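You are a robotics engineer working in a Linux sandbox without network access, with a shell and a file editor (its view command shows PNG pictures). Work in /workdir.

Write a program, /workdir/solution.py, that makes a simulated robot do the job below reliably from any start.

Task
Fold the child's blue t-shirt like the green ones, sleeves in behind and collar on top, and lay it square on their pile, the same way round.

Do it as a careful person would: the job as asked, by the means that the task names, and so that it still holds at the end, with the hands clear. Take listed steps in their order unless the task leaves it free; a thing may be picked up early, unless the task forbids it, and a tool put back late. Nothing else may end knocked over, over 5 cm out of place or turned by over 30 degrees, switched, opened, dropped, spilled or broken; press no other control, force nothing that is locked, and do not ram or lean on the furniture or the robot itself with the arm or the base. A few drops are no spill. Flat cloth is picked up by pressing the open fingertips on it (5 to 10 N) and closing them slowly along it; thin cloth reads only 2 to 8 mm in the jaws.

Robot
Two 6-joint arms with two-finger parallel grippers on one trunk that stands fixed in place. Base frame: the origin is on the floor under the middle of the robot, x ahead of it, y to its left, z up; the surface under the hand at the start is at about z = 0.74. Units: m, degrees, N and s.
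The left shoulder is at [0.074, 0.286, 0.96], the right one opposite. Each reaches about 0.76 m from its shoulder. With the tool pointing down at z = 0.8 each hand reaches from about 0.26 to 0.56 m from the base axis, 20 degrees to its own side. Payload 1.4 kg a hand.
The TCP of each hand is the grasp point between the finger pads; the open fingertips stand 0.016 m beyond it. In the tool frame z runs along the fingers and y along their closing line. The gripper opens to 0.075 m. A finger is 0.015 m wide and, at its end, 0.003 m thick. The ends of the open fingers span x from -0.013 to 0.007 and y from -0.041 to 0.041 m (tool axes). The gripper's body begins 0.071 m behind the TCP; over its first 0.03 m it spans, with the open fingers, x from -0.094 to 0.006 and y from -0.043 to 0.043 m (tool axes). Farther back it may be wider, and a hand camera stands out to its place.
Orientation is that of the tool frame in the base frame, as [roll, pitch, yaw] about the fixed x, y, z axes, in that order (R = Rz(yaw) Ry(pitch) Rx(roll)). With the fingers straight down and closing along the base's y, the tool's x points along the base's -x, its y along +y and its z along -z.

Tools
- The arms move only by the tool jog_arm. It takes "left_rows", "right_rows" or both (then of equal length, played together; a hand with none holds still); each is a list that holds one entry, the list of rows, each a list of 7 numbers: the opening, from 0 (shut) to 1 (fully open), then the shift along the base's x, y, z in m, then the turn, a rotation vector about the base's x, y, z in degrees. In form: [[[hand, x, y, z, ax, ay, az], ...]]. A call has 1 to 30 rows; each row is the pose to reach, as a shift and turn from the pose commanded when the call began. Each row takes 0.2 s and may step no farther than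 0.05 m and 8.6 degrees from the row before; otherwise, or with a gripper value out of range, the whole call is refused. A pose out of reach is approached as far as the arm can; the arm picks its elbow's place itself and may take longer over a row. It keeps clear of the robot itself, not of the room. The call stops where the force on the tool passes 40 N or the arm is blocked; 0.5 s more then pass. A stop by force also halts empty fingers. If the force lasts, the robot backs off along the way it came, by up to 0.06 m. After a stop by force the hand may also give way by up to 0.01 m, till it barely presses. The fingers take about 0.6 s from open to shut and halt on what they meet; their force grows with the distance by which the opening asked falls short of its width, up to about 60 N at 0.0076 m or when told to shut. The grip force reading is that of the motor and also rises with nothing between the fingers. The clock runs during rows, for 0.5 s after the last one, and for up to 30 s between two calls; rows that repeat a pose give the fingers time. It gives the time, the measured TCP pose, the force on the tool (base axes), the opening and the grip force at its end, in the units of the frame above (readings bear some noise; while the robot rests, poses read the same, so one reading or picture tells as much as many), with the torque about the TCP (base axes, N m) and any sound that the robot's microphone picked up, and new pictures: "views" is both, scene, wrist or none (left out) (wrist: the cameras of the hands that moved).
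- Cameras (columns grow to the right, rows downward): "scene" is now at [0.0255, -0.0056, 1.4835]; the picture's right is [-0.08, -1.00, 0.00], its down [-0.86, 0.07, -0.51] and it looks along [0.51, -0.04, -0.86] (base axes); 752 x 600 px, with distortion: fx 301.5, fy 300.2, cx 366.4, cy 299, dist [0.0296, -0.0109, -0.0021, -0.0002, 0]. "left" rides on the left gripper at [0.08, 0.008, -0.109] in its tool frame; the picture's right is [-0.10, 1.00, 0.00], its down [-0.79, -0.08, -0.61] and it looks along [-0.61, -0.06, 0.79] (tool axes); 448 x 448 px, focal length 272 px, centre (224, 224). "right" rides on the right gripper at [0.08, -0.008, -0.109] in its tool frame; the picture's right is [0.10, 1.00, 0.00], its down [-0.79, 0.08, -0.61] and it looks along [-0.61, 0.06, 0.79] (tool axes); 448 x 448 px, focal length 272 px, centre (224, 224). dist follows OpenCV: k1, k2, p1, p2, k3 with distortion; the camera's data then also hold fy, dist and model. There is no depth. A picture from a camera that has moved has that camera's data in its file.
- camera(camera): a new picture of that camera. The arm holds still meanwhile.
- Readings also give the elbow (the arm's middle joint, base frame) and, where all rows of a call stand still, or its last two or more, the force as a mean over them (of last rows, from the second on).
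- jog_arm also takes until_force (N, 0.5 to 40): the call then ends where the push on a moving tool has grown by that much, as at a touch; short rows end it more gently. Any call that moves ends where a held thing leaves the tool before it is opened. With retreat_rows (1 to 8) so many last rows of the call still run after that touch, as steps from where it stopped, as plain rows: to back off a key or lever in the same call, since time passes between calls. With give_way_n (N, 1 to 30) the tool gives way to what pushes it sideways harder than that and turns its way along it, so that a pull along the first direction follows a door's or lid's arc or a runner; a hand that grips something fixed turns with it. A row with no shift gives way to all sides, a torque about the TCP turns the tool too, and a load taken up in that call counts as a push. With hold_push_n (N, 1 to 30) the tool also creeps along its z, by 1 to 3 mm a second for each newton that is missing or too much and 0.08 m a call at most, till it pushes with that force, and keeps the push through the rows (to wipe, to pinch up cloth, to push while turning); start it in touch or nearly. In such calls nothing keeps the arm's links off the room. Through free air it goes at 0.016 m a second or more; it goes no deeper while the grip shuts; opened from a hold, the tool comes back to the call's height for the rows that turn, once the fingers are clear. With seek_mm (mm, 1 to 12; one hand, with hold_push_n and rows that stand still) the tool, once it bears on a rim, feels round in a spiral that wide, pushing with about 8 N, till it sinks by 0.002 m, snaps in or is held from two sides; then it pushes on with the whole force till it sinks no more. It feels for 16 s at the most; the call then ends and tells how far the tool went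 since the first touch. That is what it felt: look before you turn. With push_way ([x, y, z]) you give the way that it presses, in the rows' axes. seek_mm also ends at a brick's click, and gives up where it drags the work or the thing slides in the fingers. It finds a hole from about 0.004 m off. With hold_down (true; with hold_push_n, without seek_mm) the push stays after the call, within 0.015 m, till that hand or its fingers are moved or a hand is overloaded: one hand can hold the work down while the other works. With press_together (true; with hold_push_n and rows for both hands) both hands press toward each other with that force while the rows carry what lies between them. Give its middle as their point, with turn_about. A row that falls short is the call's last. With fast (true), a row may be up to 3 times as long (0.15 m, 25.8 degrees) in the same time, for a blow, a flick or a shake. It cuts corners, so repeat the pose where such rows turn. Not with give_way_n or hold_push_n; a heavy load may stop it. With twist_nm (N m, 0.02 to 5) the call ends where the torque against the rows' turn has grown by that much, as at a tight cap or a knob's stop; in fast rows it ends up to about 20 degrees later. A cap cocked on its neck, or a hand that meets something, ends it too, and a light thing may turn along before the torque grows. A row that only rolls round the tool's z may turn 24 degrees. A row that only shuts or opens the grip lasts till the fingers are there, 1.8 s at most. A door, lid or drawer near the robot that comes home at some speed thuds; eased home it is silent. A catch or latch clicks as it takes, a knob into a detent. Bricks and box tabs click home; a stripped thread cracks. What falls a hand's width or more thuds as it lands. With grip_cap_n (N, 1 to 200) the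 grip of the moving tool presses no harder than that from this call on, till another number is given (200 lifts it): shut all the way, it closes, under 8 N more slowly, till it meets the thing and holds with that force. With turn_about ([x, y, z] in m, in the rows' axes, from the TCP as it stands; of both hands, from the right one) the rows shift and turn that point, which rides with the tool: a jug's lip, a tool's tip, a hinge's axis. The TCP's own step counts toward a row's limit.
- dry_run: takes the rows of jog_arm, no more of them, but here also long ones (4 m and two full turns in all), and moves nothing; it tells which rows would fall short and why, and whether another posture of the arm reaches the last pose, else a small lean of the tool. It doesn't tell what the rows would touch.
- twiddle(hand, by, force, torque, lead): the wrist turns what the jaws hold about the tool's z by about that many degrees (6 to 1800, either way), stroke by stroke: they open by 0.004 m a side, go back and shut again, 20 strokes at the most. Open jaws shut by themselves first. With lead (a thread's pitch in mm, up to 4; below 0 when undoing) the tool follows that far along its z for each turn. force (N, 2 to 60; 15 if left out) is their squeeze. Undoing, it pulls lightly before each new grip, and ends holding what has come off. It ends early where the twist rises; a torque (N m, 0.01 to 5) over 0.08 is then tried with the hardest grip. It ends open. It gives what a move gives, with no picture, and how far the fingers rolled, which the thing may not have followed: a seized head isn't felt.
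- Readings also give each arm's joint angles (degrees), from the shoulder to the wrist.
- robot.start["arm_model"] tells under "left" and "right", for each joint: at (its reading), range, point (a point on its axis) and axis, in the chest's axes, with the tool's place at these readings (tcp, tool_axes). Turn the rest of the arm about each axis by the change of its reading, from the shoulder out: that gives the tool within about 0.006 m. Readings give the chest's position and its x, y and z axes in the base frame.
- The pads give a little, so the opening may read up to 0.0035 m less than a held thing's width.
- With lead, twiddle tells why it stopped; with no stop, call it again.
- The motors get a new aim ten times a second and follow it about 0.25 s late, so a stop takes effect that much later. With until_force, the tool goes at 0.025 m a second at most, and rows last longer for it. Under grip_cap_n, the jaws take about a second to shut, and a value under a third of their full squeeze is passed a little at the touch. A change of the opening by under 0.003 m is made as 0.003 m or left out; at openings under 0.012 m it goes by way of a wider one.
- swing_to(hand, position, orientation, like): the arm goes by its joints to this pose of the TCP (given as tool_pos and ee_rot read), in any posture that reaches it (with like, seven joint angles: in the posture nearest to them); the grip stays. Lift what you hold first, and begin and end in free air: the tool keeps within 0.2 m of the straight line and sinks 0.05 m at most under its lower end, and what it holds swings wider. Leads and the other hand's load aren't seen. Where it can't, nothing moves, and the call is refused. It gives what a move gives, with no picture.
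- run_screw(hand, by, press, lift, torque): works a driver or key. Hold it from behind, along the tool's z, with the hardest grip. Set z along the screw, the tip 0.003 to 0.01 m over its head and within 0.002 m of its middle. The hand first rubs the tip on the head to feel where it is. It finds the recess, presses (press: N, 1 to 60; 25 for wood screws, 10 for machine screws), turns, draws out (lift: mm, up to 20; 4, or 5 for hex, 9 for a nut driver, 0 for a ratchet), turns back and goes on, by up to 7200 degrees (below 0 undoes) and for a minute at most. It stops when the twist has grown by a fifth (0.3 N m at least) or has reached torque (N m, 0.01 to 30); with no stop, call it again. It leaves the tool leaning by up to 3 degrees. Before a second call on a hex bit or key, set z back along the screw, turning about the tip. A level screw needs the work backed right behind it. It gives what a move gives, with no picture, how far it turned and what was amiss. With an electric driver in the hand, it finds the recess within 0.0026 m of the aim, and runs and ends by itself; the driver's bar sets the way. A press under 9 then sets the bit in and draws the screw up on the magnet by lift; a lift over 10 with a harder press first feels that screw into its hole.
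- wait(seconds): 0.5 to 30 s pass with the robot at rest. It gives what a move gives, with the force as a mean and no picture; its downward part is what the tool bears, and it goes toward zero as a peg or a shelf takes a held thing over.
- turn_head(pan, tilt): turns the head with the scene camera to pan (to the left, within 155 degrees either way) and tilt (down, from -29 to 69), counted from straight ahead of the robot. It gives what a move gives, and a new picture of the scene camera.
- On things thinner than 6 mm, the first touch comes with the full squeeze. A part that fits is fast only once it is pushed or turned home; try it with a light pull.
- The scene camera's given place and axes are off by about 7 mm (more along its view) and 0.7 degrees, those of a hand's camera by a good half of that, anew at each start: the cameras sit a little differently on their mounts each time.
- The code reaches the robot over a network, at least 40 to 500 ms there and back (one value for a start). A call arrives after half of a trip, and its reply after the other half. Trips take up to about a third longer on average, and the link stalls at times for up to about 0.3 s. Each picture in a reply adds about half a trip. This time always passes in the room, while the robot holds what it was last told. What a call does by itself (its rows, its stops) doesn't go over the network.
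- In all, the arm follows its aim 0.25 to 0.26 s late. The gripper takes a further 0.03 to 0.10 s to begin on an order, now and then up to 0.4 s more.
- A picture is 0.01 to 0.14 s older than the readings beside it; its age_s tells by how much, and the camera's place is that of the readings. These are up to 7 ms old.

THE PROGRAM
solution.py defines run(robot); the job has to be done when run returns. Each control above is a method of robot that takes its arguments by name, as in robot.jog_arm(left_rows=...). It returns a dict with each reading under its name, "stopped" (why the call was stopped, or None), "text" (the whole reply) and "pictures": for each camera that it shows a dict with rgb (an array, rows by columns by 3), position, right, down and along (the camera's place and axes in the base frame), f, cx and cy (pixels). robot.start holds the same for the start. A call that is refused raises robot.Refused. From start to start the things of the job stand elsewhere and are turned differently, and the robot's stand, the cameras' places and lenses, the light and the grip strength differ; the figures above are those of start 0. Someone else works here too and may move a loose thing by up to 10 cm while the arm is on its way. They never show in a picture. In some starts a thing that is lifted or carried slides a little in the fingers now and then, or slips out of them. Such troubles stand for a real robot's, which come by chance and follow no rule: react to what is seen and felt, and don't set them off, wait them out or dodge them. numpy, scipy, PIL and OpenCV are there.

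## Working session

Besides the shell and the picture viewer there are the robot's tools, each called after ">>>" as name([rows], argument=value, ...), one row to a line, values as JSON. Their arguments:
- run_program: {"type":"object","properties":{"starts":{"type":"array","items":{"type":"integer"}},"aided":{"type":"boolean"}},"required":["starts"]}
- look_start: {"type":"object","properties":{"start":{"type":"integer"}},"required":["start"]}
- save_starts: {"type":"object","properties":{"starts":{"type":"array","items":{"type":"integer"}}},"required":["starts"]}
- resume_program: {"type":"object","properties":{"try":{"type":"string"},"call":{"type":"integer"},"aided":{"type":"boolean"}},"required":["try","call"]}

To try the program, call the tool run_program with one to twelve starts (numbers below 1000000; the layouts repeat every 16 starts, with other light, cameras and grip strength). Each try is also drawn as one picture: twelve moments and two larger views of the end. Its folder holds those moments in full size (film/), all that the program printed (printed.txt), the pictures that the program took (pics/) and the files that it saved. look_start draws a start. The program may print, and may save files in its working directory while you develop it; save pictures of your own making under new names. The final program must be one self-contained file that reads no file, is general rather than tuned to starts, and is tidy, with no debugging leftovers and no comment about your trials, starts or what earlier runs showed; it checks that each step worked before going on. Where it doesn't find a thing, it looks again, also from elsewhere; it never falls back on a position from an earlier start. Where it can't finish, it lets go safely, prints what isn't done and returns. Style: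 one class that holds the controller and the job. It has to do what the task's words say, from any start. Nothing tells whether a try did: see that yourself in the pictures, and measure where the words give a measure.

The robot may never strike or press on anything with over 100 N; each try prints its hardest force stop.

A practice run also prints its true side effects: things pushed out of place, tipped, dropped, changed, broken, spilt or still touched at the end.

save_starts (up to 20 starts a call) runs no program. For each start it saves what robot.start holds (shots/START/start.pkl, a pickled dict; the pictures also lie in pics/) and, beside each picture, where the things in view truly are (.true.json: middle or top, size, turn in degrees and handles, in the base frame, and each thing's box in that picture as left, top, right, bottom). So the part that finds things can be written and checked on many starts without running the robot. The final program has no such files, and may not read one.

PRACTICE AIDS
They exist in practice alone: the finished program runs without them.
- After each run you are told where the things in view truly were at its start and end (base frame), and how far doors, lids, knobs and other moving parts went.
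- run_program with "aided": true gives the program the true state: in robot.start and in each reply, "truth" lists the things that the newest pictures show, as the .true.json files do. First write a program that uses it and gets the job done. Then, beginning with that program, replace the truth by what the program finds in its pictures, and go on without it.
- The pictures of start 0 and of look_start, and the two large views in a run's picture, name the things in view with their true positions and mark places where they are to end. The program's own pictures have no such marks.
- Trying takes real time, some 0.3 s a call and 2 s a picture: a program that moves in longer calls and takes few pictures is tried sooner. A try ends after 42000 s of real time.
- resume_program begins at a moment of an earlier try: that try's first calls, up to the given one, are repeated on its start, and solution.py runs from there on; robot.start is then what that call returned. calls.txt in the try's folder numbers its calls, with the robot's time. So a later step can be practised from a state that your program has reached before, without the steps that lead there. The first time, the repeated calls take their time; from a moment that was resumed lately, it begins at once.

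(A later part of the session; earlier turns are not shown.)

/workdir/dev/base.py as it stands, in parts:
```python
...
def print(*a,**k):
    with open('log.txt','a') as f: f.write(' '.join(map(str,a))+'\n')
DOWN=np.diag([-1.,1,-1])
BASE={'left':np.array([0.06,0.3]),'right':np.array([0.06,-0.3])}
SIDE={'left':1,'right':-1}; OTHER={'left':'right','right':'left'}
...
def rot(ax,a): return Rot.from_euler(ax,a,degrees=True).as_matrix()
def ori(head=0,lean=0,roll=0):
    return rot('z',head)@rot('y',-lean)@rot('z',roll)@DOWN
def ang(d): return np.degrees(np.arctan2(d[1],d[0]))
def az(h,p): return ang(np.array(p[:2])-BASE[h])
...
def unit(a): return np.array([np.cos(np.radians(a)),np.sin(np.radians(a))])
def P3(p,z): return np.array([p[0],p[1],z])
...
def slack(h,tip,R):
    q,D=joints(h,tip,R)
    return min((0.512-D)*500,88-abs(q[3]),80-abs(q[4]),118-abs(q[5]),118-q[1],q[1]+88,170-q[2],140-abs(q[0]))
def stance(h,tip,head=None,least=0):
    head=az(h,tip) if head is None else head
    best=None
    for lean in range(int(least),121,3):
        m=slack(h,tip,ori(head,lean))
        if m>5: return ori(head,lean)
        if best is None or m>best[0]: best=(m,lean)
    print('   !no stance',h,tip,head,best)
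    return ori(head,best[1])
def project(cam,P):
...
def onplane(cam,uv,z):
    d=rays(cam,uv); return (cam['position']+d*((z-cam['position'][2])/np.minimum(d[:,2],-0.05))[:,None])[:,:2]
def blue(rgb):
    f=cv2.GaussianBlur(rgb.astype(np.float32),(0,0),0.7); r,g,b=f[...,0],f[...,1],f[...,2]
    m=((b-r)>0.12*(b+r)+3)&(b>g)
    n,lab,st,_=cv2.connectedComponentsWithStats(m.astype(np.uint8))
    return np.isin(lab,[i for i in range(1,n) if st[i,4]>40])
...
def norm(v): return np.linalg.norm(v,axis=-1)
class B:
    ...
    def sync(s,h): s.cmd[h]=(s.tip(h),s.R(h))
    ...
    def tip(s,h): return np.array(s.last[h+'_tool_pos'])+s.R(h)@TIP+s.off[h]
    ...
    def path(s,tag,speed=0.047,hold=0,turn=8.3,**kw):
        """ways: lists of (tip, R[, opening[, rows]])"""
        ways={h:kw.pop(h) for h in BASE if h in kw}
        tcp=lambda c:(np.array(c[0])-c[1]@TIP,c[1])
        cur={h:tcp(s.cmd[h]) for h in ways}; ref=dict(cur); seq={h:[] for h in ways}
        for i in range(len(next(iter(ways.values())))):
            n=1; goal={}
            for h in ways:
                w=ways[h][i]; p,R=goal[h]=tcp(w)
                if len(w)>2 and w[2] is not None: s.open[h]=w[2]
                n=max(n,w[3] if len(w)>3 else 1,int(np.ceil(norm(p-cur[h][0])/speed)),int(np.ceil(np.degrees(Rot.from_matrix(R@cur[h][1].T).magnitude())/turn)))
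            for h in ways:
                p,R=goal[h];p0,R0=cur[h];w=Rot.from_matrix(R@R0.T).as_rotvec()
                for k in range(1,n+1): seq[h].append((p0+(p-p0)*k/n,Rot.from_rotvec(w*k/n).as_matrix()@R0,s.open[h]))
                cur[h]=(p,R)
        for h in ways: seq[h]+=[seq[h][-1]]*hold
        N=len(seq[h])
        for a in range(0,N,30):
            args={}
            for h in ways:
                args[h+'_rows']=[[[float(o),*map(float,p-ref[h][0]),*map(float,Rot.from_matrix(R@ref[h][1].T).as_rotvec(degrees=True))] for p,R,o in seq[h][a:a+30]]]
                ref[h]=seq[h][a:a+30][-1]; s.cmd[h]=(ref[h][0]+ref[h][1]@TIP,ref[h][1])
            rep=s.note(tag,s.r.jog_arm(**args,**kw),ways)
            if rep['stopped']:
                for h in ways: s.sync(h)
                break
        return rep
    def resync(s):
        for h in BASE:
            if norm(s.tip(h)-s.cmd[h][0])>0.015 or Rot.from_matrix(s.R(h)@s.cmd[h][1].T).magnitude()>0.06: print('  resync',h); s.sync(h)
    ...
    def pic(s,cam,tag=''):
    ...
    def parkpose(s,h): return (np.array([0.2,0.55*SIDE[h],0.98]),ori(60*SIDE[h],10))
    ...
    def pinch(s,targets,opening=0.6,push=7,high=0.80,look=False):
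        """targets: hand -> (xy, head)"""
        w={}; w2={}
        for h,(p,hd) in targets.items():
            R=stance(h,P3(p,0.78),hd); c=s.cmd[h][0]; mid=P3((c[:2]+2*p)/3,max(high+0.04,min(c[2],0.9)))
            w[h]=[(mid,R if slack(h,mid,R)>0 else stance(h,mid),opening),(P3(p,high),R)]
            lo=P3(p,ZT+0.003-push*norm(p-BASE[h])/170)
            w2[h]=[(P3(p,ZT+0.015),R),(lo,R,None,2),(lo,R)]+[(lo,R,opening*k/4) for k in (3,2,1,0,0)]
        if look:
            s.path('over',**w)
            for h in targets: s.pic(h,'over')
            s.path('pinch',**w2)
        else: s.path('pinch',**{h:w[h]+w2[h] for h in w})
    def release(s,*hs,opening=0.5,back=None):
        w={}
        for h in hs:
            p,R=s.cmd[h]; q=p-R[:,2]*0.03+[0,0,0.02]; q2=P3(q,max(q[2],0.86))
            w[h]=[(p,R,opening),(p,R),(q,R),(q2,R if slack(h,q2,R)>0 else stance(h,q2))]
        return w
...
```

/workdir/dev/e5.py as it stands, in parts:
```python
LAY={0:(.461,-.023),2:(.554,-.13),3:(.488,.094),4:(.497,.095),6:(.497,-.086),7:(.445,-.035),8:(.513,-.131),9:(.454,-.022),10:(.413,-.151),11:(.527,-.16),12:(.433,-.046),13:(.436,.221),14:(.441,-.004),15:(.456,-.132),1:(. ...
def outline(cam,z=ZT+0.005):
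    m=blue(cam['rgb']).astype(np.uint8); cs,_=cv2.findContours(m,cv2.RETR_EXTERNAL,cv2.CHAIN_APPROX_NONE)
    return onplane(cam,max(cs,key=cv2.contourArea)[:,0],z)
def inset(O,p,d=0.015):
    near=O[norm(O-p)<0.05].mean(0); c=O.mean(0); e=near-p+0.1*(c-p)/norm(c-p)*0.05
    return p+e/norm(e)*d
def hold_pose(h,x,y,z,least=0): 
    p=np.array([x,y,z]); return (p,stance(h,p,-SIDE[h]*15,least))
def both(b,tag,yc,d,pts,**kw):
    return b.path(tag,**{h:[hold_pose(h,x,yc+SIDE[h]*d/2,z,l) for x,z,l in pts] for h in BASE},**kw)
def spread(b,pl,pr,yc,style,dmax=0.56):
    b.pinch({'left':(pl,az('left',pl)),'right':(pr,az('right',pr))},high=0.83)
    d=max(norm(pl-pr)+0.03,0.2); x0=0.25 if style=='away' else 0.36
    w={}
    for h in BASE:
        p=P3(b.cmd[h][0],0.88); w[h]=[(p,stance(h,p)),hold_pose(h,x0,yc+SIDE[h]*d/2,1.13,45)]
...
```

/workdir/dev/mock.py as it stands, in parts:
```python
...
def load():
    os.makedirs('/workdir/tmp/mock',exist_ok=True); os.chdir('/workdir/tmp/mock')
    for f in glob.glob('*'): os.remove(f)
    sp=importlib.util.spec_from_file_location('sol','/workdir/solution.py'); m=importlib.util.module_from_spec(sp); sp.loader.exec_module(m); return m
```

View /workdir/tmp/r.png

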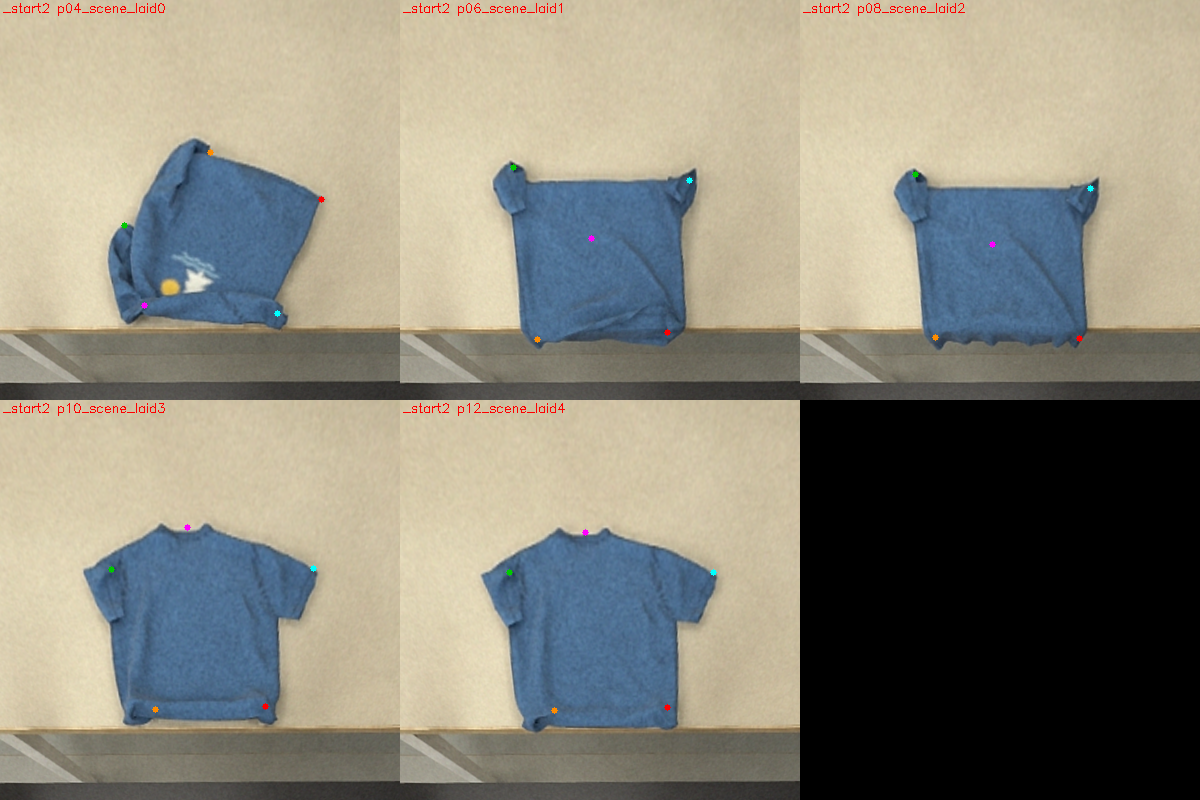

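```bash
cd /workdir; cat runs/007_start2/log.txt | cut -c1-260 | sed -n 1,70p; cat runs/007_start2/printed.txt | cut -c1-600 | head -30; python3 -c "
import json;print(json.dumps(json.load(open('shots/0/pics/000_scene.true.json')))[:2500])"
```

```text
park t=3.0 wall=3 | l [0.196 0.547 0.98 ] e[-4 -3  0] F[-1 -5 -3] w75.0 | r [ 0.199 -0.549  0.98 ] e[-1  1  0] F[ 1 -2  1] w75.0
   pic1 truth [[0.568, -0.143, 0.741], [0.559, -0.077, 0.741], [0.553, -0.035, 0.745], [0.586, -0.224, 0.741], [0.599, -0.024, 0.741]] 0.24 0.813
lane 2 drag
cal t=7.5 wall=8 | l [0.501 0.299 0.844] e[ 1 -1  4] F[-4 -1  0] w0.0
cal t=9.8 wall=10 | l [0.442 0.077 0.841] e[ 1 -3  1] F[ 2 -2  1] w0.0
cal t=11.8 wall=13 | l [0.291 0.023 0.838] e[ 0 -1 -2] F[ 2 -2  0] w0.0
park t=15.9 wall=17 | l [0.2   0.549 0.981] e[ 0 -1  1] F[-3 -5 -4] w0.0
cal t=18.6 wall=19 | r [ 0.501 -0.301  0.84 ] e[ 1 -1  0] F[-4 -1  0] w0.0
cal t=20.9 wall=22 | r [ 0.369 -0.118  0.838] e[-3  2 -2] F[2 1 1] w0.0
cal t=22.7 wall=24 | r [ 0.29  -0.023  0.842] e[-2  1  2] F[-2 -2 -1] w0.0
park t=26.8 wall=28 | r [ 0.201 -0.55   0.981] e[1 0 1] F[ 0 -1  0] w0.0
cal [-5.895  2.91  -0.401  2.278  6.027 -8.622 -0.38   1.916 -0.018  1.415 -2.552  0.051] [ 0.178 -0.079  0.066 -0.192  0.326  0.134  0.818  0.103 -0.351 -0.051 -1.183  0.336]
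   pic2 truth [[0.568, -0.143, 0.741], [0.559, -0.077, 0.741], [0.553, -0.035, 0.745], [0.586, -0.224, 0.741], [0.599, -0.024, 0.741]] 0.24 0.813 l [0.822 0.762 0.724 0.899 0.74 ] r [0.6   0.641 0.669 0.56  0.703]
ITER 0 ends [np.False_, np.False_, np.True_, np.False_] [array([ 0.565, -0.009]), array([ 0.605, -0.237])]
pinch t=38.9 wall=256 | l [ 0.582 -0.021  0.748] e[ 17 -12  29] F[ 2 -1  6] w4.0 | r [ 0.62  -0.231  0.75 ] e[15  6 29] F[-4  0  7] w3.8
lift t=42.1 wall=339 | l [0.359 0.145 1.124] e[-1 -5 -6] F[ 4 -2  5] w4.0 | r [ 0.363 -0.104  1.127] e[ 3  7 -3] F[2 4 3] w3.8
   gap 0.262 0.249
wider t=43.1 wall=360 | l [0.357 0.158 1.125] e[ -3 -16  -5] F[-1 -6  1] w4.1 | r [ 0.363 -0.114  1.134] e[ 3 19  4] F[1 6 4] w3.8
   gap 0.307 0.272
   pic3 truth [[0.321, -0.136, 0.851], [0.369, 0.065, 0.773], [0.381, 0.15, 0.941], [0.349, -0.111, 1.104], [0.378, 0.147, 1.132]] 0.14 1.149 l [0.403 0.364 0.186 0.27  0.024] r [0.287 0.403 0.328 0.033 0.262]
drag t=48.3 wall=483 | l [0.313 0.147 0.773] e[13 -6  8] F[ 3 -2 -1] w3.8 | r [ 0.318 -0.101  0.77 ] e[18 12  5] F[ 2  2 -1] w3.8
     > left hand out of reach, approached as far as the arm can: row 21 (row 21: the arm would meet the robot's body; short by 0.017 m and 1.0 degrees)
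     > right hand out of reach, approached as far as the arm can: row 21 (row 21: the arm would meet the robot's body; short by 0.014 m and 1.0 degrees)
release t=52.4 wall=515 | l [0.213 0.549 0.986] e[13 -1  6] F[-2 -6 -3] w37.9 | r [ 0.214 -0.549  0.985] e[14  1  5] F[-2  5 -3] w37.8
  resync right
   pic4 truth [[0.527, -0.202, 0.75], [0.615, 0.006, 0.758], [0.479, 0.167, 0.745], [0.313, -0.12, 0.741], [0.329, 0.13, 0.772]] 0.63 0.785
ITER 1 (0, 1) [np.True_, np.True_, np.True_, np.True_] [array([0.601, 0.012]), array([ 0.522, -0.188])]
pinch t=64.7 wall=653 | l [0.626 0.004 0.749] e[25 -8 31] F[ 1 -1  6] w2.6 | r [ 0.524 -0.183  0.742] e[ 2  4 18] F[-3  0  6] w2.8
lift t=67.9 wall=703 | l [0.372 0.142 1.133] e[12  0  3] F[ 4 -2  4] w2.6 | r [ 0.357 -0.105  1.128] e[-3 -2 -2] F[ 1  0 -2] w2.8
   gap 0.245 0.247
wider t=68.8 wall=714 | l [0.374 0.158 1.134] e[14 -7  4] F[ 1 -4  4] w2.6 | r [ 0.357 -0.12   1.13 ] e[-3  5  0] F[2 6 5] w2.8
   gap 0.29 0.279
wider t=69.7 wall=726 | l [0.374 0.172 1.135] e[ 14 -16   5] F[ 0 -6  0] w2.6 | r [ 0.358 -0.132  1.133] e[-2 15  3] F[0 5 2] w2.8
   gap 0.335 0.304
   pic5 truth [[0.356, -0.132, 1.136], [0.372, 0.168, 1.127], [0.375, 0.201, 0.805], [0.36, -0.15, 0.793], [0.324, 0.041, 0.742]] 0.16 1.145 l [0.304 0.009 0.331 0.47  0.417] r [0.004 0.301 0.468 0.34  0.429]
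drag t=75.0 wall=798 | l [0.321 0.16  0.772] e[ 21 -10   7] F[ 4 -2 -1] w2.5 | r [ 0.317 -0.121  0.773] e[17  8  8] F[ 2  2 -1] w2.8
     > right hand out of reach, approached as far as the arm can: row 21 (row 21: the arm would meet the robot's body; short by 0.018 m and 1.0 degrees)
release t=79.2 wall=836 | l [0.215 0.549 0.983] e[15 -1  3] F[2 1 1] w37.4 | r [ 0.214 -0.553  0.985] e[14 -3  5] F[-1  3 -2] w37.7
  resync left
  resync right
   pic6 truth [[0.278, -0.101, 0.75], [0.265, 0.143, 0.701], [0.586, 0.188, 0.748], [0.562, -0.141, 0.741], [0.453, 0.042, 0.742]] 0.63 0.791
ITER 2 (0, 1) [np.True_, np.True_, np.True_, np.True_] [array([0.277, 0.134]), array([ 0.265, -0.094])]
pinch t=86.6 wall=879 | l [0.275 0.139 0.736] e[-2  5  4] F[0 0 0] w0.0 | r [ 0.265 -0.093  0.733] e[0 0 2] F[-1 -1  1] w0.0
lift t=89.6 wall=907 | l [0.357 0.15  1.131] e[-3  1  1] F[-3  4 -7] w0.0 | r [ 0.362 -0.107  1.129] e[ 2  2 -1] F[-2 -1 -4] w0.0
   gap 0.258 0.258
   pic7 truth [[0.266, -0.123, 0.697], [0.269, 0.146, 0.683], [0.574, 0.185, 0.751], [0.547, -0.144, 0.741], [0.442, 0.04, 0.742]] 0.61 0.79 l [0.521 0.457 0.439 0.524 0.413] r [0.443 0.521 0.523 0.432 0.422]
drag t=94.8 wall=912 | l [0.313 0.152 0.772] e[13  3  7] F[ 3  0 -2] w0.0 | r [ 0.313 -0.11   0.768] e[13 -1  3] F[2 0 0] w0.0
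     > left hand out of reach, approached as far as the arm can: row 21 (row 21: the arm would meet the robot's body; short by 0.013 m and 1.0 degrees)
     > right hand out of reach, approached as far as the arm can: row 21 (row 21: the arm would meet the robot's body; short by 0.014 m and 1.0 degrees)
release t=98.9 wall=916 | l [0.214 0.551 0.985] e[14  1  5] F[-3 -5 -3] w38.0 | r [ 0.213 -0.548  0.987] e[13  2  7] F[-3  6 -4] w38.0
   pic8 truth [[0.266, -0.123, 0.697], [0.269, 0.146, 0.683], [0.574, 0.185, 0.751], [0.547, -0.144, 0.741], [0.442, 0.04, 0.742]] 0.61 0.79
ITER 3 (0, 1) [np.True_, np.True_, np.True_, np.True_] [array([0.279, 0.135]), array([ 0.275, -0.111])]
pinch t=115.5 wall=1115 | l [0.293 0.133 0.742] e[13 -2 11] F[-1  0  4] w3.5 | r [ 0.291 -0.107  0.743] e[16  4 12] F[1 1 4] w3.2
lift t=118.6 wall=1165 | l [0.372 0.149 1.134] e[12 -9  4] F[ 1 -3  0] w3.4 | r [ 0.372 -0.108  1.136] e[12 10  6] F[3 6 5] w3.2
   gap 0.276 0.258
   pic9 truth [[0.367, -0.095, 1.074], [0.348, 0.131, 1.072], [0.453, 0.161, 0.885], [0.481, -0.117, 0.892], [0.443, 0.04, 0.817]] 0.19 1.156 l [0.252 0.069 0.262 0.376 0.343] r [0.063 0.249 0.377 0.267 0.359]
drag t=123.8 wall=1239 | l [0.315 0.14  0.772] e[15 -6  7] F[ 4 -2 -2] w3.4 | r [ 0.318 -0.099  0.771] e[18  7  6] F[-1  1 -2] w3.2
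release t=128.3 wall=1261 | l [0.212 0.549 0.987] e[12 -1  7] F[-4 -4 -4] w37.3 | r [ 0.213 -0.551  0.987] e[13 -1  7] F[-2  6 -4] w37.2
  resync right
   pic10 truth [[0.326, -0.096, 0.742], [0.32, 0.11, 0.741], [0.584, 0.192, 0.76], [0.585, -0.187, 0.749], [0.661, 0.05, 0.742]] 0.78 0.783
ITER 4 (0, 1) [np.True_, np.True_, np.True_, np.True_] [array([0.306, 0.106]), array([ 0.311, -0.093])]
pinch t=132.8 wall=1266 STOP=stopped in row 18 (left hand): the arm was blocked (arm near the other arm); the commanded pose is now the measured one | l [0.312 0.136 0.85 ] e[  6  31 120] F[ 0  0 -1] w45.4 | r [ 0.305 -0.121  0.842] e[ -6 -27 112] F[1 1 0] w45
     > stops so far: 1
lift t=134.9 wall=1267 | l [0.363 0.134 1.13 ] e[ 3 -1  0] F[1 0 0] w0.0 | r [ 0.363 -0.094  1.128] e[ 3  1 -2] F[-1 -3 -4] w0.0
     > stops so far: 1
   gap 0.229 0.228
   pic11 truth [[0.326, -0.096, 0.742], [0.32, 0.11, 0.741], [0.584, 0.192, 0.76], [0.585, -0.187, 0.749], [0.661, 0.05, 0.742]] 0.78 0.783 l [0.453 0.392 0.435 0.546 0.497] r [0.388 0.439 0.515 0.449 0.508]
drag t=140.2 wall=1277 | l [0.313 0.136 0.77 ] e[13  1  5] F[-2  3  0] w0.0 | r [ 0.314 -0.094  0.768] e[14  1  3] F[2 1 0] w0.0
     > left hand out of reach, approached as far as the arm can: row 21 (row 21: the arm would meet the robot's body; short by 0.012 m and 1.0 degrees)
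     > right hand out of reach, approached as far as the arm can: row 21 (row 21: the arm would meet the robot's body; short by 0.013 m and 1.0 degrees)
{"time_s": 0.0, "things": [{"name": "blue t-shirt", "centre": [0.461, -0.023, 0.766], "corners": [[0.391, -0.095, 0.771], [0.552, -0.123, 0.747], [0.505, 0.083, 0.748], [0.353, 0.023, 0.745]], "top_z": 0.813, "own_corners": [[0.478, -0.031, 0.741], [0.449, 0.029, 0.741], [0.431, 0.067, 0.745], [0.52, -0.102, 0.741]], "lies_open": 0.24, "neck": [0.471, 0.092, 0.741], "box": [326, 264, 398, 333]}, {"name": "folded green t-shirt", "centre": [0.497, -0.509, 0.771], "size": [0.189, 0.229, 0.021], "yaw": -76.0, "tilt": 0, "foot_top_z": [0.761, 0.782], "box": [514, 238, 577, 305]}, {"name": "folded green t-shirt", "centre": [0.496, -0.5, 0.75], "size": [0.189, 0.229, 0.021], "yaw": -78.0, "tilt": 0, "foot_top_z": [0.738, 0.762], "box": [494, 274, 572, 313]}]}
```

```bash
cd /workdir; python3 dev/viz.py 6 260 'top:runs/007_start*/p0[46]*laid*.pkl'; grep -h "lane\|ITER [01]" runs/007_start*/log.txt | cut -c1-30 | paste - - -
```

```text
lane 0 fling	ITER 0 ends [np.False_, np.Fal	ITER 1 (0, 3) [np.True_, np.Fa
lane 10 fling	ITER 0 ends [np.False_, np.Fal	ITER 1 (0, 2) [np.True_, np.Fa
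lane 11 away	ITER 0 ends [np.False_, np.Fal	ITER 1 (0, 1) [np.True_, np.Tr
lane 12 fling	ITER 0 ends [np.False_, np.Fal	ITER 1 (0, 2) [np.True_, np.Fa
lane 14 drag	ITER 0 ends [np.False_, np.Fal	ITER 1 (0, 3) [np.True_, np.Fa
lane 2 drag	ITER 0 ends [np.False_, np.Fal	ITER 1 (0, 1) [np.True_, np.Tr
lane 3 away	ITER 0 ends [np.False_, np.Fal	ITER 1 (0, 1) [np.True_, np.Tr
lane 4 fling	ITER 0 ends [np.False_, np.Fal	ITER 1 ('far', []) [False, Fal
lane 6 drag	ITER 0 ends [np.False_, np.Fal	ITER 1 ('far', [0]) [np.True_,
lane 7 away	ITER 0 ends [np.False_, np.Fal	ITER 1 (0, 1) [np.True_, np.Tr
lane 8 fling	ITER 0 ends [np.False_, np.Fal	ITER 1 (0, 2) [np.True_, np.Fa
lane 9 drag	ITER 0 ends [np.False_, np.Fal	ITER 1 (0, 1) [np.True_, np.Tr
```

View /workdir/tmp/r.png

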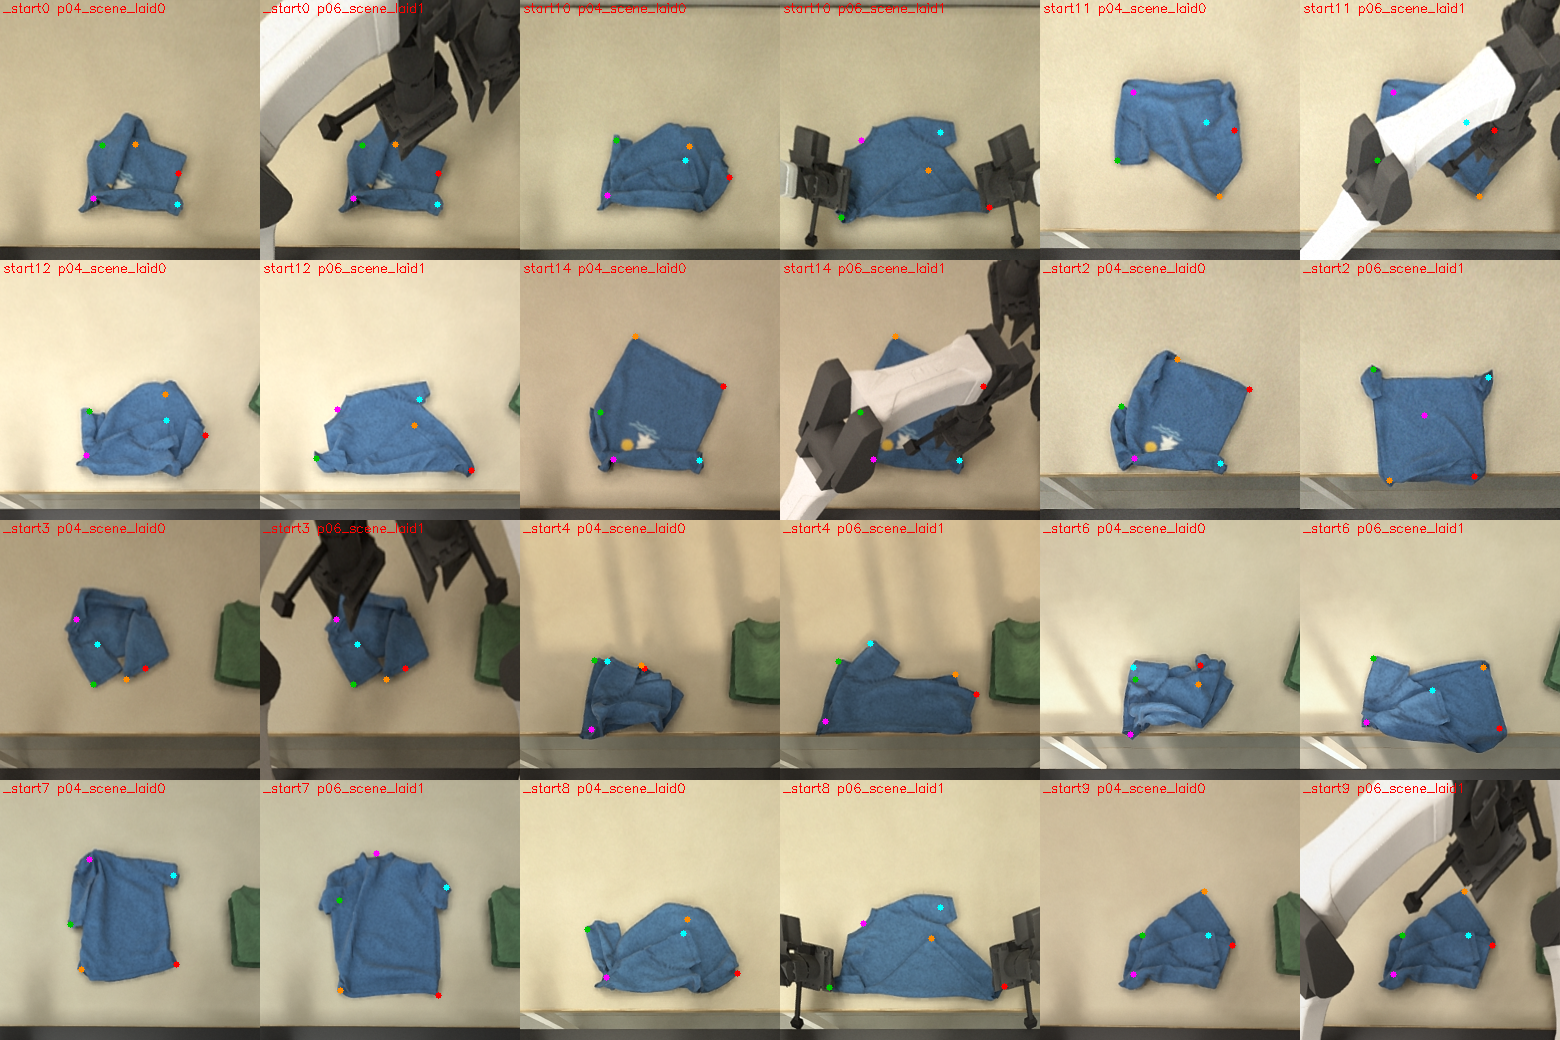

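```bash
cd /workdir; python3 dev/viz.py 3 400 'top:runs/007_start7/p*laid*.pkl'; cat runs/007_start7/calls.txt | tail -35 | paste - - - - -; grep "pic\|^cal \[" runs/007_start7/log.txt | cut -c1-170
```

```text
14 20.3 s camera	15 22.1 s jog_arm	16 22.3 s camera	17 25.9 s jog_arm	18 26.1 s camera
19 37.4 s jog_arm	20 40.7 s jog_arm	21 40.9 s camera	22 44.3 s jog_arm	23 49.2 s jog_arm
24 49.4 s camera	25 60.6 s jog_arm	26 63.3 s jog_arm	27 63.5 s camera	28 68.5 s jog_arm
29 72.6 s jog_arm	30 72.8 s camera	31 79.9 s jog_arm	32 82.8 s jog_arm	33 83.0 s camera
34 88.0 s jog_arm	35 92.1 s jog_arm	36 92.3 s camera	37 104.3 s jog_arm	38 107.2 s jog_arm
39 107.4 s camera	40 112.4 s jog_arm	41 116.5 s jog_arm	42 116.7 s camera	43 128.5 s jog_arm
44 131.4 s jog_arm	45 131.6 s camera	46 136.6 s jog_arm	47 140.9 s jog_arm	48 141.1 s camera
   pic1 truth [[0.462, -0.044, 0.741], [0.435, 0.018, 0.741], [0.417, 0.056, 0.745], [0.503, -0.116, 0.741], [0.458, 0.079, 0.741]] 0.24 0.813
cal [-2.004  1.983  7.636 -0.496 -0.901 -7.293  1.411 -4.727 -0.071 -1.024  4.042 -0.479] [ 0.723  0.219  0.31  -0.817 -3.607  0.789  0.032 -0.11   0.31   0.152  0.522 -0
   pic2 truth [[0.462, -0.044, 0.741], [0.435, 0.018, 0.741], [0.417, 0.056, 0.745], [0.503, -0.116, 0.741], [0.458, 0.079, 0.741]] 0.24 0.813 l [0.688 0.625 0.585 0.766 
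   pic3 truth [[0.187, -0.084, 0.859], [0.296, 0.128, 0.791], [0.244, 0.173, 0.953], [0.242, -0.092, 1.122], [0.262, 0.155, 1.145]] 0.15 1.171 l [0.364 0.341 0.175 0.246 
   pic4 truth [[0.369, -0.107, 0.745], [0.354, 0.167, 0.742], [0.484, 0.199, 0.747], [0.626, -0.1, 0.745], [0.672, 0.144, 0.747]] 0.64 0.783
   pic5 truth [[0.338, -0.107, 1.13], [0.351, 0.159, 1.128], [0.311, 0.167, 0.87], [0.42, -0.145, 0.869], [0.413, 0.072, 0.799]] 0.18 1.162 l [0.265 0.013 0.263 0.402 0.3
   pic6 truth [[0.281, -0.114, 0.751], [0.294, 0.169, 0.742], [0.553, 0.172, 0.741], [0.592, -0.136, 0.746], [0.688, 0.066, 0.743]] 0.83 0.77
   pic7 truth [[0.336, -0.11, 1.133], [0.347, 0.167, 1.127], [0.358, 0.192, 0.883], [0.407, -0.115, 0.862], [0.426, 0.084, 0.814]] 0.2 1.172 l [0.272 0.026 0.256 0.39  0.
   pic8 truth [[0.281, -0.112, 0.751], [0.286, 0.168, 0.742], [0.544, 0.183, 0.741], [0.601, -0.136, 0.741], [0.685, 0.072, 0.752]] 0.83 0.774
   pic9 truth [[0.346, -0.103, 1.128], [0.35, 0.165, 1.125], [0.349, 0.176, 0.891], [0.405, -0.108, 0.86], [0.421, 0.101, 0.82]] 0.16 1.179 l [0.266 0.023 0.244 0.386 0.3
   pic10 truth [[0.279, -0.097, 0.75], [0.287, 0.169, 0.742], [0.535, 0.191, 0.741], [0.602, -0.139, 0.741], [0.678, 0.084, 0.746]] 0.79 0.78
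   pic11 truth [[0.343, -0.099, 1.126], [0.343, 0.153, 1.127], [0.342, 0.156, 0.908], [0.412, -0.104, 0.88], [0.424, 0.091, 0.838]] 0.17 1.184 l [0.25  0.028 0.226 0.36  
   pic12 truth [[0.277, -0.086, 0.75], [0.287, 0.15, 0.742], [0.514, 0.19, 0.741], [0.585, -0.125, 0.741], [0.665, 0.087, 0.743]] 0.75 0.781
```

View /workdir/tmp/r.png

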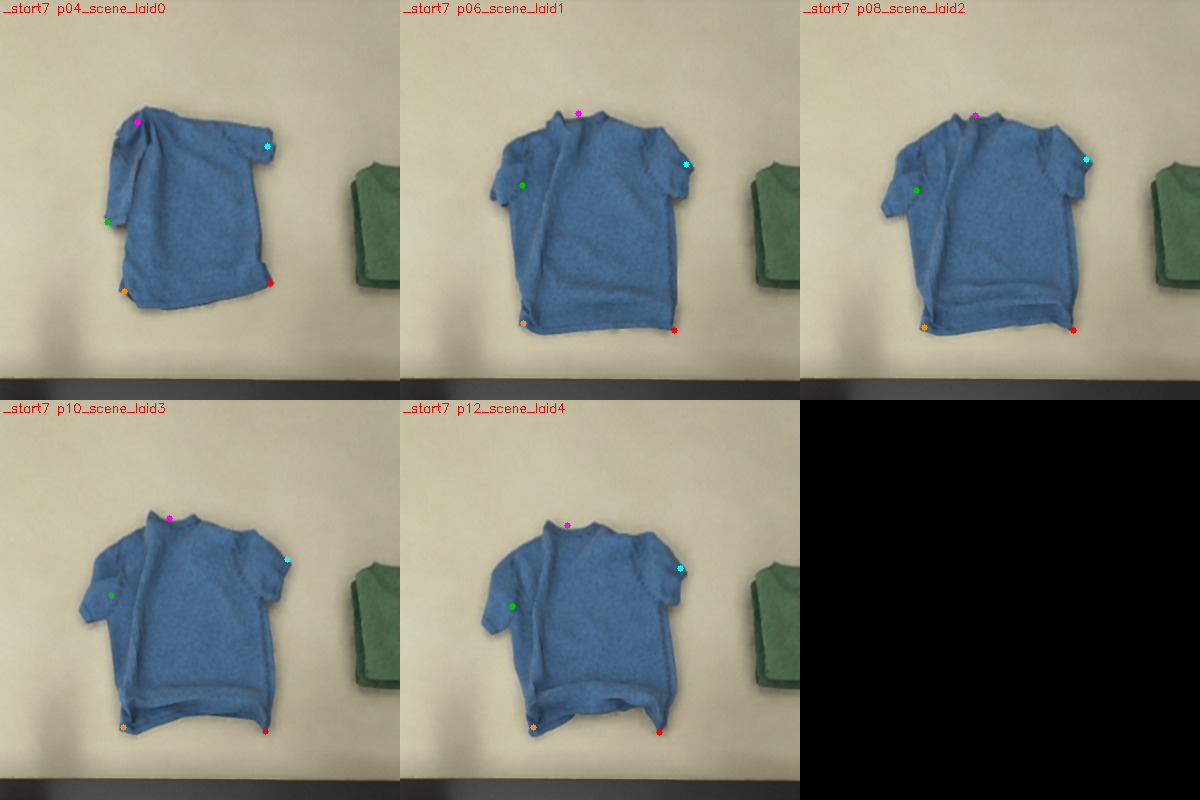

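```bash
cd /workdir; python3 - <<'E'
s=open('dev/base.py').read()
s=s.replace("""def ori(head=0,lean=0,roll=0):
    return rot('z',head)@rot('y',-lean)@rot('z',roll)@DOWN""","""def ori(head=0,lean=0,roll=0,tilt=0):
    return rot('z',head)@rot('x',tilt)@rot('y',-lean)@rot('z',roll)@DOWN""")
s=s.replace("""def stance(h,tip,head=None,least=0):""","""def stance(h,tip,head=None,least=0,roll=0,tilt=0):""")
s=s.replace("m=slack(h,tip,ori(head,lean))\n        if m>5: return ori(head,lean)","m=slack(h,tip,ori(head,lean,roll,tilt))\n        if m>5: return ori(head,lean,roll,tilt)")
s=s.replace("return ori(head,best[1])","return ori(head,best[1],roll,tilt)")
s=s.replace("            if rep['stopped']:\n                for h in ways: s.sync(h)\n                break","            for h in ways:\n                if h+' hand out of reach' in rep['text'] and norm(s.tip(h)-s.cmd[h][0])>0.006: s.sync(h)\n            if rep['stopped']:\n                for h in ways: s.sync(h)\n                break")
s+='''
def outline(cam,z=ZT+0.005):
    m=blue(cam['rgb']).astype(np.uint8); cs,_=cv2.findContours(m,cv2.RETR_EXTERNAL,cv2.CHAIN_APPROX_NONE)
    return onplane(cam,max(cs,key=cv2.contourArea)[:,0],z)
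def resumed(robot,cal):
    b=B(robot); x=np.array(cal)/1000; b.fix=x[:6]; b.off={'left':x[6:9]*[1,1,0],'right':x[9:]*[1,1,0]}
    for h in BASE: b.sync(h)
    return b
CAL7=[-2.004,1.983,7.636,-0.496,-0.901,-7.293,1.411,-4.727,-0.071,-1.024,4.042,-0.479]
def arc(h,p,q,hd,top,end=0.762,n=5,tilt=0,z0=ZT+0.01):
    w=[]
    for k in range(1,n+1):
        a=np.pi*k/n; f=(1-np.cos(a))/2; t=P3(p+(q-p)*f,z0+(end-z0)*f+top*np.sin(a)); w.append((t,stance(h,t,hd,tilt=tilt*k/n)))
    return w
'''
open('dev/base.py','w').write(s)
E
cat > dev/e7.py <<'E'
def stretch(b,P,hd,z,opening=0.5,dmax=0.52,endz=0.755):
    b.pinch({h:(P[h],hd[h]) for h in BASE},opening=opening,look=True)
    for h in BASE: b.pic(h,'pinched')
    e=(P['left']-P['right']); d=norm(e); e/=d; c=(P['left']+P['right'])/2
    def go(tag,d,z):
        return b.path(tag,**{h:[(P3(c+SIDE[h]*e*d/2,z),stance(h,P3(c+SIDE[h]*e*d/2,z),hd[h]))] for h in BASE},speed=0.03)
    go('up',d,z)
    while d<dmax:
        d+=0.03; go('wider',d,z); m=(b.tip('left')-b.tip('right'))[:2]@e; print('   gap',round(d,3),round(m,3))
        if d-m>0.025: break
    b.pic('scene','taut')
    go('down',m,endz)
    w=b.release('left','right',opening=0.4)
    b.path('release',**{h:w[h]+[b.parkpose(h)] for h in w}); b.resync()
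def run(robot):
    b=resumed(robot,CAL7)
    cam=b.pic('scene','s0'); O=outline(cam); F=O[O[:,0]>0.48]
    P={'left':F[np.argmax(F[:,1]+0.1*F[:,0])]-[-0.012,0.012],'right':F[np.argmin(F[:,1]-0.3*F[:,0])]+[-0.005,0.012]}
    print(P)
    stretch(b,P,{'left':0,'right':0},0.83)
    b.pic('scene','s1')
E
cat dev/base.py dev/e7.py > solution.py
```

```text
(no output)
```

>>> resume_program(try="007_start7", call=29, aided=true)

```text
start 7: the program ran to its end; ended at 97 s after 16 calls; force stops 0; side effects: none; picture: runs/009_start7/film.png
truly, at the start (base frame, m): blue t-shirt middle [0.445, -0.035, 0.766], its own corners (two of the hem, then the upper outer ends) [[0.462, -0.044, 0.741], [0.435, 0.018, 0.741], [0.417, 0.056, 0.745], [0.503, -0.116, 0.741]], the middle of its top edge [0.458, 0.079, 0.741], 24% lying open; folded green t-shirt middle [0.48, -0.357, 0.771], turned -86.0 degrees; folded green t-shirt middle [0.481, -0.352, 0.75], turned -89.0 degrees
truly, at the end (base frame, m): blue t-shirt middle [0.509, 0.064, 0.748], its own corners (two of the hem, then the upper outer ends) [[0.332, -0.108, 0.75], [0.324, 0.183, 0.742], [0.532, 0.259, 0.741], [0.59, -0.145, 0.746]], the middle of its top edge [0.66, 0.083, 0.742], 73% lying open; folded green t-shirt middle [0.48, -0.357, 0.771], turned -86.0 degrees; folded green t-shirt middle [0.481, -0.352, 0.75], turned -89.0 degrees
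```

```bash
cd /workdir; cut -c1-200 runs/009_start7/log.txt; python3 dev/viz.py 4 380 'top:runs/009_start7/p01*.pkl' 'runs/009_start7/p0[2-6]*.pkl' 'top:runs/009_start7/p07*.pkl'
```

```text
   pic1 truth [[0.281, -0.114, 0.751], [0.294, 0.169, 0.742], [0.553, 0.172, 0.741], [0.592, -0.136, 0.746], [0.688, 0.066, 0.743]] 0.83 0.77
{'left': array([0.551, 0.217]), 'right': array([ 0.58 , -0.133])}
over t=76.2 wall=3 | l [0.554 0.218 0.803] e[3 2 3] F[-7  2  2] w36.9 | r [ 0.579 -0.14   0.798] e[-1 -7 -2] F[-14  -4   0] w37.2
   pic2 truth [[0.281, -0.114, 0.751], [0.294, 0.169, 0.742], [0.553, 0.172, 0.741], [0.592, -0.136, 0.746], [0.688, 0.066, 0.743]] 0.83 0.77
   pic3 truth [[0.281, -0.114, 0.751], [0.294, 0.169, 0.742], [0.553, 0.172, 0.741], [0.592, -0.136, 0.746], [0.688, 0.066, 0.743]] 0.83 0.77
pinch t=84.7 wall=70 | l [0.561 0.215 0.744] e[10 -1 21] F[ 2 -1  6] w3.4 | r [ 0.597 -0.129  0.745] e[17  4 25] F[-1  0  6] w2.7
   pic4 truth [[0.284, -0.118, 0.751], [0.294, 0.168, 0.742], [0.558, 0.179, 0.741], [0.606, -0.13, 0.744], [0.691, 0.068, 0.744]] 0.84 0.765 l [0.433 0.271 0.036 0.348 0.196] r [0.313 0.424 0.311 0.0
   pic5 truth [[0.284, -0.118, 0.751], [0.294, 0.168, 0.742], [0.558, 0.179, 0.741], [0.606, -0.13, 0.744], [0.691, 0.068, 0.744]] 0.84 0.765 l [0.433 0.271 0.036 0.348 0.196] r [0.313 0.424 0.311 0.0
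up t=87.0 wall=94 | l [0.554 0.216 0.827] e[ 3  0 -3] F[-5  1 -2] w3.4 | r [ 0.577 -0.138  0.824] e[-2 -4 -6] F[11  3  0] w2.3
wider t=87.9 wall=100 | l [0.552 0.229 0.827] e[ 3 -3 -3] F[ 6 -1  0] w3.4 | r [ 0.58  -0.149  0.829] e[-1 -1 -1] F[-10  -2  -1] w2.7
   gap 0.381 0.379
wider t=88.8 wall=107 | l [0.551 0.243 0.832] e[ 3 -3  2] F[-12   0  -2] w3.4 | r [ 0.579 -0.162  0.824] e[-3  1 -6] F[2 1 1] w2.7
   gap 0.411 0.406
wider t=89.7 wall=114 | l [0.552 0.251 0.831] e[  5 -10   1] F[-5 -2 -1] w3.4 | r [ 0.581 -0.17   0.824] e[-3  8 -6] F[14  5  0] w2.7
   gap 0.441 0.422
wider t=90.6 wall=121 | l [0.55  0.259 0.827] e[  4 -18  -3] F[ 4 -4  0] w3.4 | r [ 0.58  -0.176  0.822] e[-4 17 -8] F[-5  2 -1] w2.7
   gap 0.471 0.436
   pic6 truth [[0.329, -0.106, 0.75], [0.324, 0.182, 0.743], [0.535, 0.256, 0.787], [0.582, -0.173, 0.811], [0.624, 0.063, 0.753]] 0.69 0.842 l [0.433 0.253 0.043 0.433 0.222] r [0.271 0.448 0.436 0.0
down t=92.3 wall=138 | l [0.551 0.25  0.758] e[ 4 -8  3] F[-10   1   1] w3.4 | r [ 0.583 -0.169  0.753] e[ 0  7 -2] F[5 2 0] w2.7
release t=96.8 wall=153 | l [0.203 0.551 0.98 ] e[3 1 0] F[-2 -6 -4] w30.4 | r [ 0.2   -0.552  0.973] e[ 0 -2 -7] F[ 0  3 -3] w30.4
   pic7 truth [[0.332, -0.108, 0.75], [0.324, 0.183, 0.742], [0.532, 0.259, 0.741], [0.59, -0.145, 0.746], [0.66, 0.083, 0.742]] 0.73 0.774
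```

View /workdir/tmp/r.png

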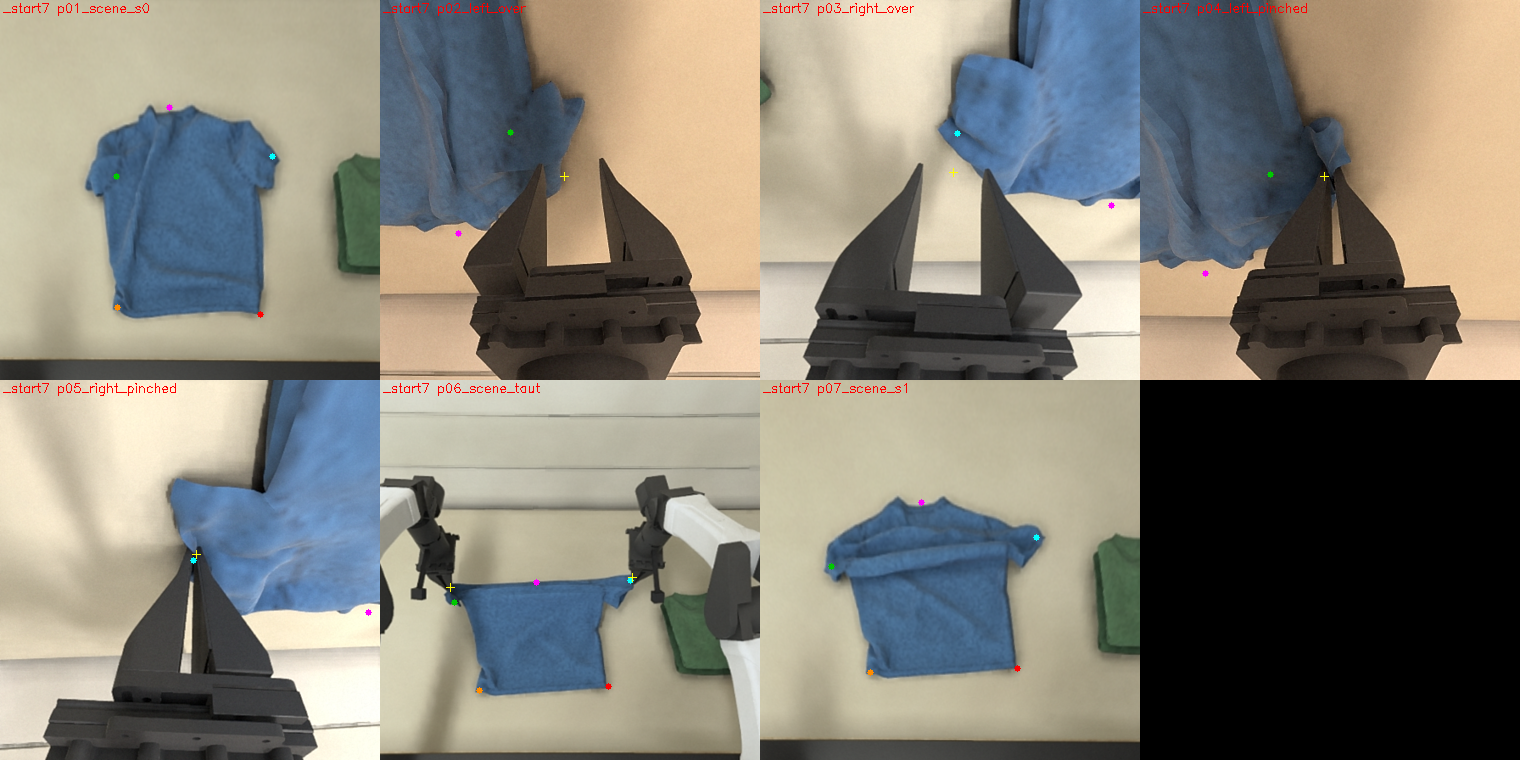

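```bash
cd /workdir; python3 - <<'E'
s=open('dev/base.py').read()
s=s.replace("""            if rep['stopped']:
                for h in ways: s.sync(h)
                break
        return rep""","""            if rep['stopped']:
                for h in ways: s.sync(h)
            s.dump()
            if rep['stopped']: break
        return rep
    def dump(s):
        with open('state.txt','a') as f: f.write(repr(dict(t=s.last['t'],cmd={h:(s.cmd[h][0].tolist(),s.cmd[h][1].tolist()) for h in BASE},open={h:float(s.open[h]) for h in BASE},fix=s.fix.tolist(),off={h:s.off[h].tolist() for h in BASE}))+'\\n')""")
s=s.replace("""            lo=P3(p,ZT+0.003-push*norm(p-BASE[h])/170)
            w2[h]=[(P3(p,ZT+0.015),R),(lo,R,None,2),(lo,R)]+[(lo,R,opening*k/4) for k in (3,2,1,0,0)]""","""            deep=push*norm(p-BASE[h])/170; lo=P3(p-unit(az(h,p))*deep*0.55,ZT+0.003-deep); j=np.array([0,0,0.0008])
            w2[h]=[(P3(p,ZT+0.015),R),(lo,R,None,2),(lo+j,R)]+[(lo+j*(k%2),R,opening*max(k,0)/6) for k in (6,5,4,3,2,1,0,-1,-2)]""")
s+='''
def restore(robot):
    b=B(robot); b.fix=np.array(STATE['fix']); b.open=STATE['open']
    b.off={h:np.array(STATE['off'][h]) for h in BASE}; b.cmd={h:tuple(map(np.array,STATE['cmd'][h])) for h in BASE}
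    return b
'''
open('dev/base.py','w').write(s)
E
cat > dev/mk.py <<'E'
import sys
tr,call,*files=sys.argv[1:]
t=[float(l.split()[1]) for l in open(f'/workdir/runs/{tr}/calls.txt') if l.split()[0]==call][0]
st=min((eval(l) for l in open(f'/workdir/runs/{tr}/state.txt')),key=lambda s:abs(s['t']-t)); print(t,st['t'])
open('/workdir/solution.py','w').write(f'STATE={st!r}\n'+''.join(open('/workdir/dev/'+f).read() for f in files))
E
cat > dev/e8.py <<'E'
def stretch(b,P,hd,z,opening=0.5,dmax=0.52,endz=0.752,shift=(0,0)):
    b.pinch({h:(P[h],hd[h]) for h in BASE},opening=opening)
    e=(P['left']-P['right']); d=norm(e); e/=d; c=(P['left']+P['right'])/2
    def go(tag,d,z):
        return b.path(tag,**{h:[(P3(c+SIDE[h]*e*d/2,z),stance(h,P3(c+SIDE[h]*e*d/2,z),hd[h]))] for h in BASE},speed=0.03)
    go('up',d,z)
    while d<dmax:
        d+=0.03; go('wider',d,z); m=(b.tip('left')-b.tip('right'))[:2]@e; print('   gap',round(d,3),round(m,3))
        if d-m>0.025: break
    c=c+shift
    go('down',m,endz)
    w=b.release('left','right',opening=0.4)
    b.path('release',**{h:w[h]+[b.parkpose(h)] for h in w}); b.resync()
def run(robot):
    b=resumed(robot,CAL7)
    cam=b.pic('scene','s0'); O=outline(cam); F=O[O[:,0]>0.48]
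    P={'left':F[np.argmax(F[:,1]+0.1*F[:,0])]-[-0.02,0.010],'right':F[np.argmin(F[:,1]-0.3*F[:,0])]+[0.0,0.010]}
    print(P)
    stretch(b,P,{'left':0,'right':0},0.762,shift=(0.015,0))
    b.pic('scene','s1')
    K=b.K[:,:2]; o=K[:2].mean(0); L=norm(K[4]-o); V=(K[4]-o)/L; U=np.array([-V[1],V[0]]); hd=ang(V)
    print('FLAT',L,[( (k-o)@U,(k-o)@V) for k in K])
    half=0.088
    for h in BASE:
        cam=b.pic('scene','s2'); O=outline(cam); Q=np.c_[(O-o)@U,(O-o)@V]
        sd=SIDE[h]; F=Q[Q[:,1]>0.2]; S=F[np.argmax(sd*F[:,0]+0.3*F[:,1])]; su,sv=abs(S[0])-0.012,S[1]-0.005
        p=o+U*sd*su+V*sv; q=o+U*sd*(2*half-su+0.02)+V*sv
        b.pinch({h:(p,hd)},opening=0.5)
        b.path('sleeve',**{h:arc(h,p,q,hd,0.08,0.768,6)})
        w=b.release(h,opening=0.4); b.path('release',**{h:w[h]+[b.parkpose(h)]}); b.resync()
        cam=b.pic('scene','sleeve'); O=outline(cam); Q=np.c_[(O-o)@U,(O-o)@V]
        F=Q[(Q[:,1]<0.04)]; su=(sd*F[:,0]).max()-0.006
        p=o+U*sd*su+V*0.02; q=o+U*sd*(2*half-su+0.015)+V*0.02
        b.pinch({h:(p,hd)},opening=0.45)
        b.pic(h,'hem')
        b.path('hem',**{h:arc(h,p,q,hd,0.035,0.76,tilt=sd*30)},speed=0.03)
        b.pic(h,'hem')
        w=b.release(h,opening=0.3); b.path('release',**{h:w[h]+[b.parkpose(h)]}); b.resync()
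    b.pic('scene','sides')
E
cat dev/base.py dev/e8.py > solution.py
```

```text
(no output)
```

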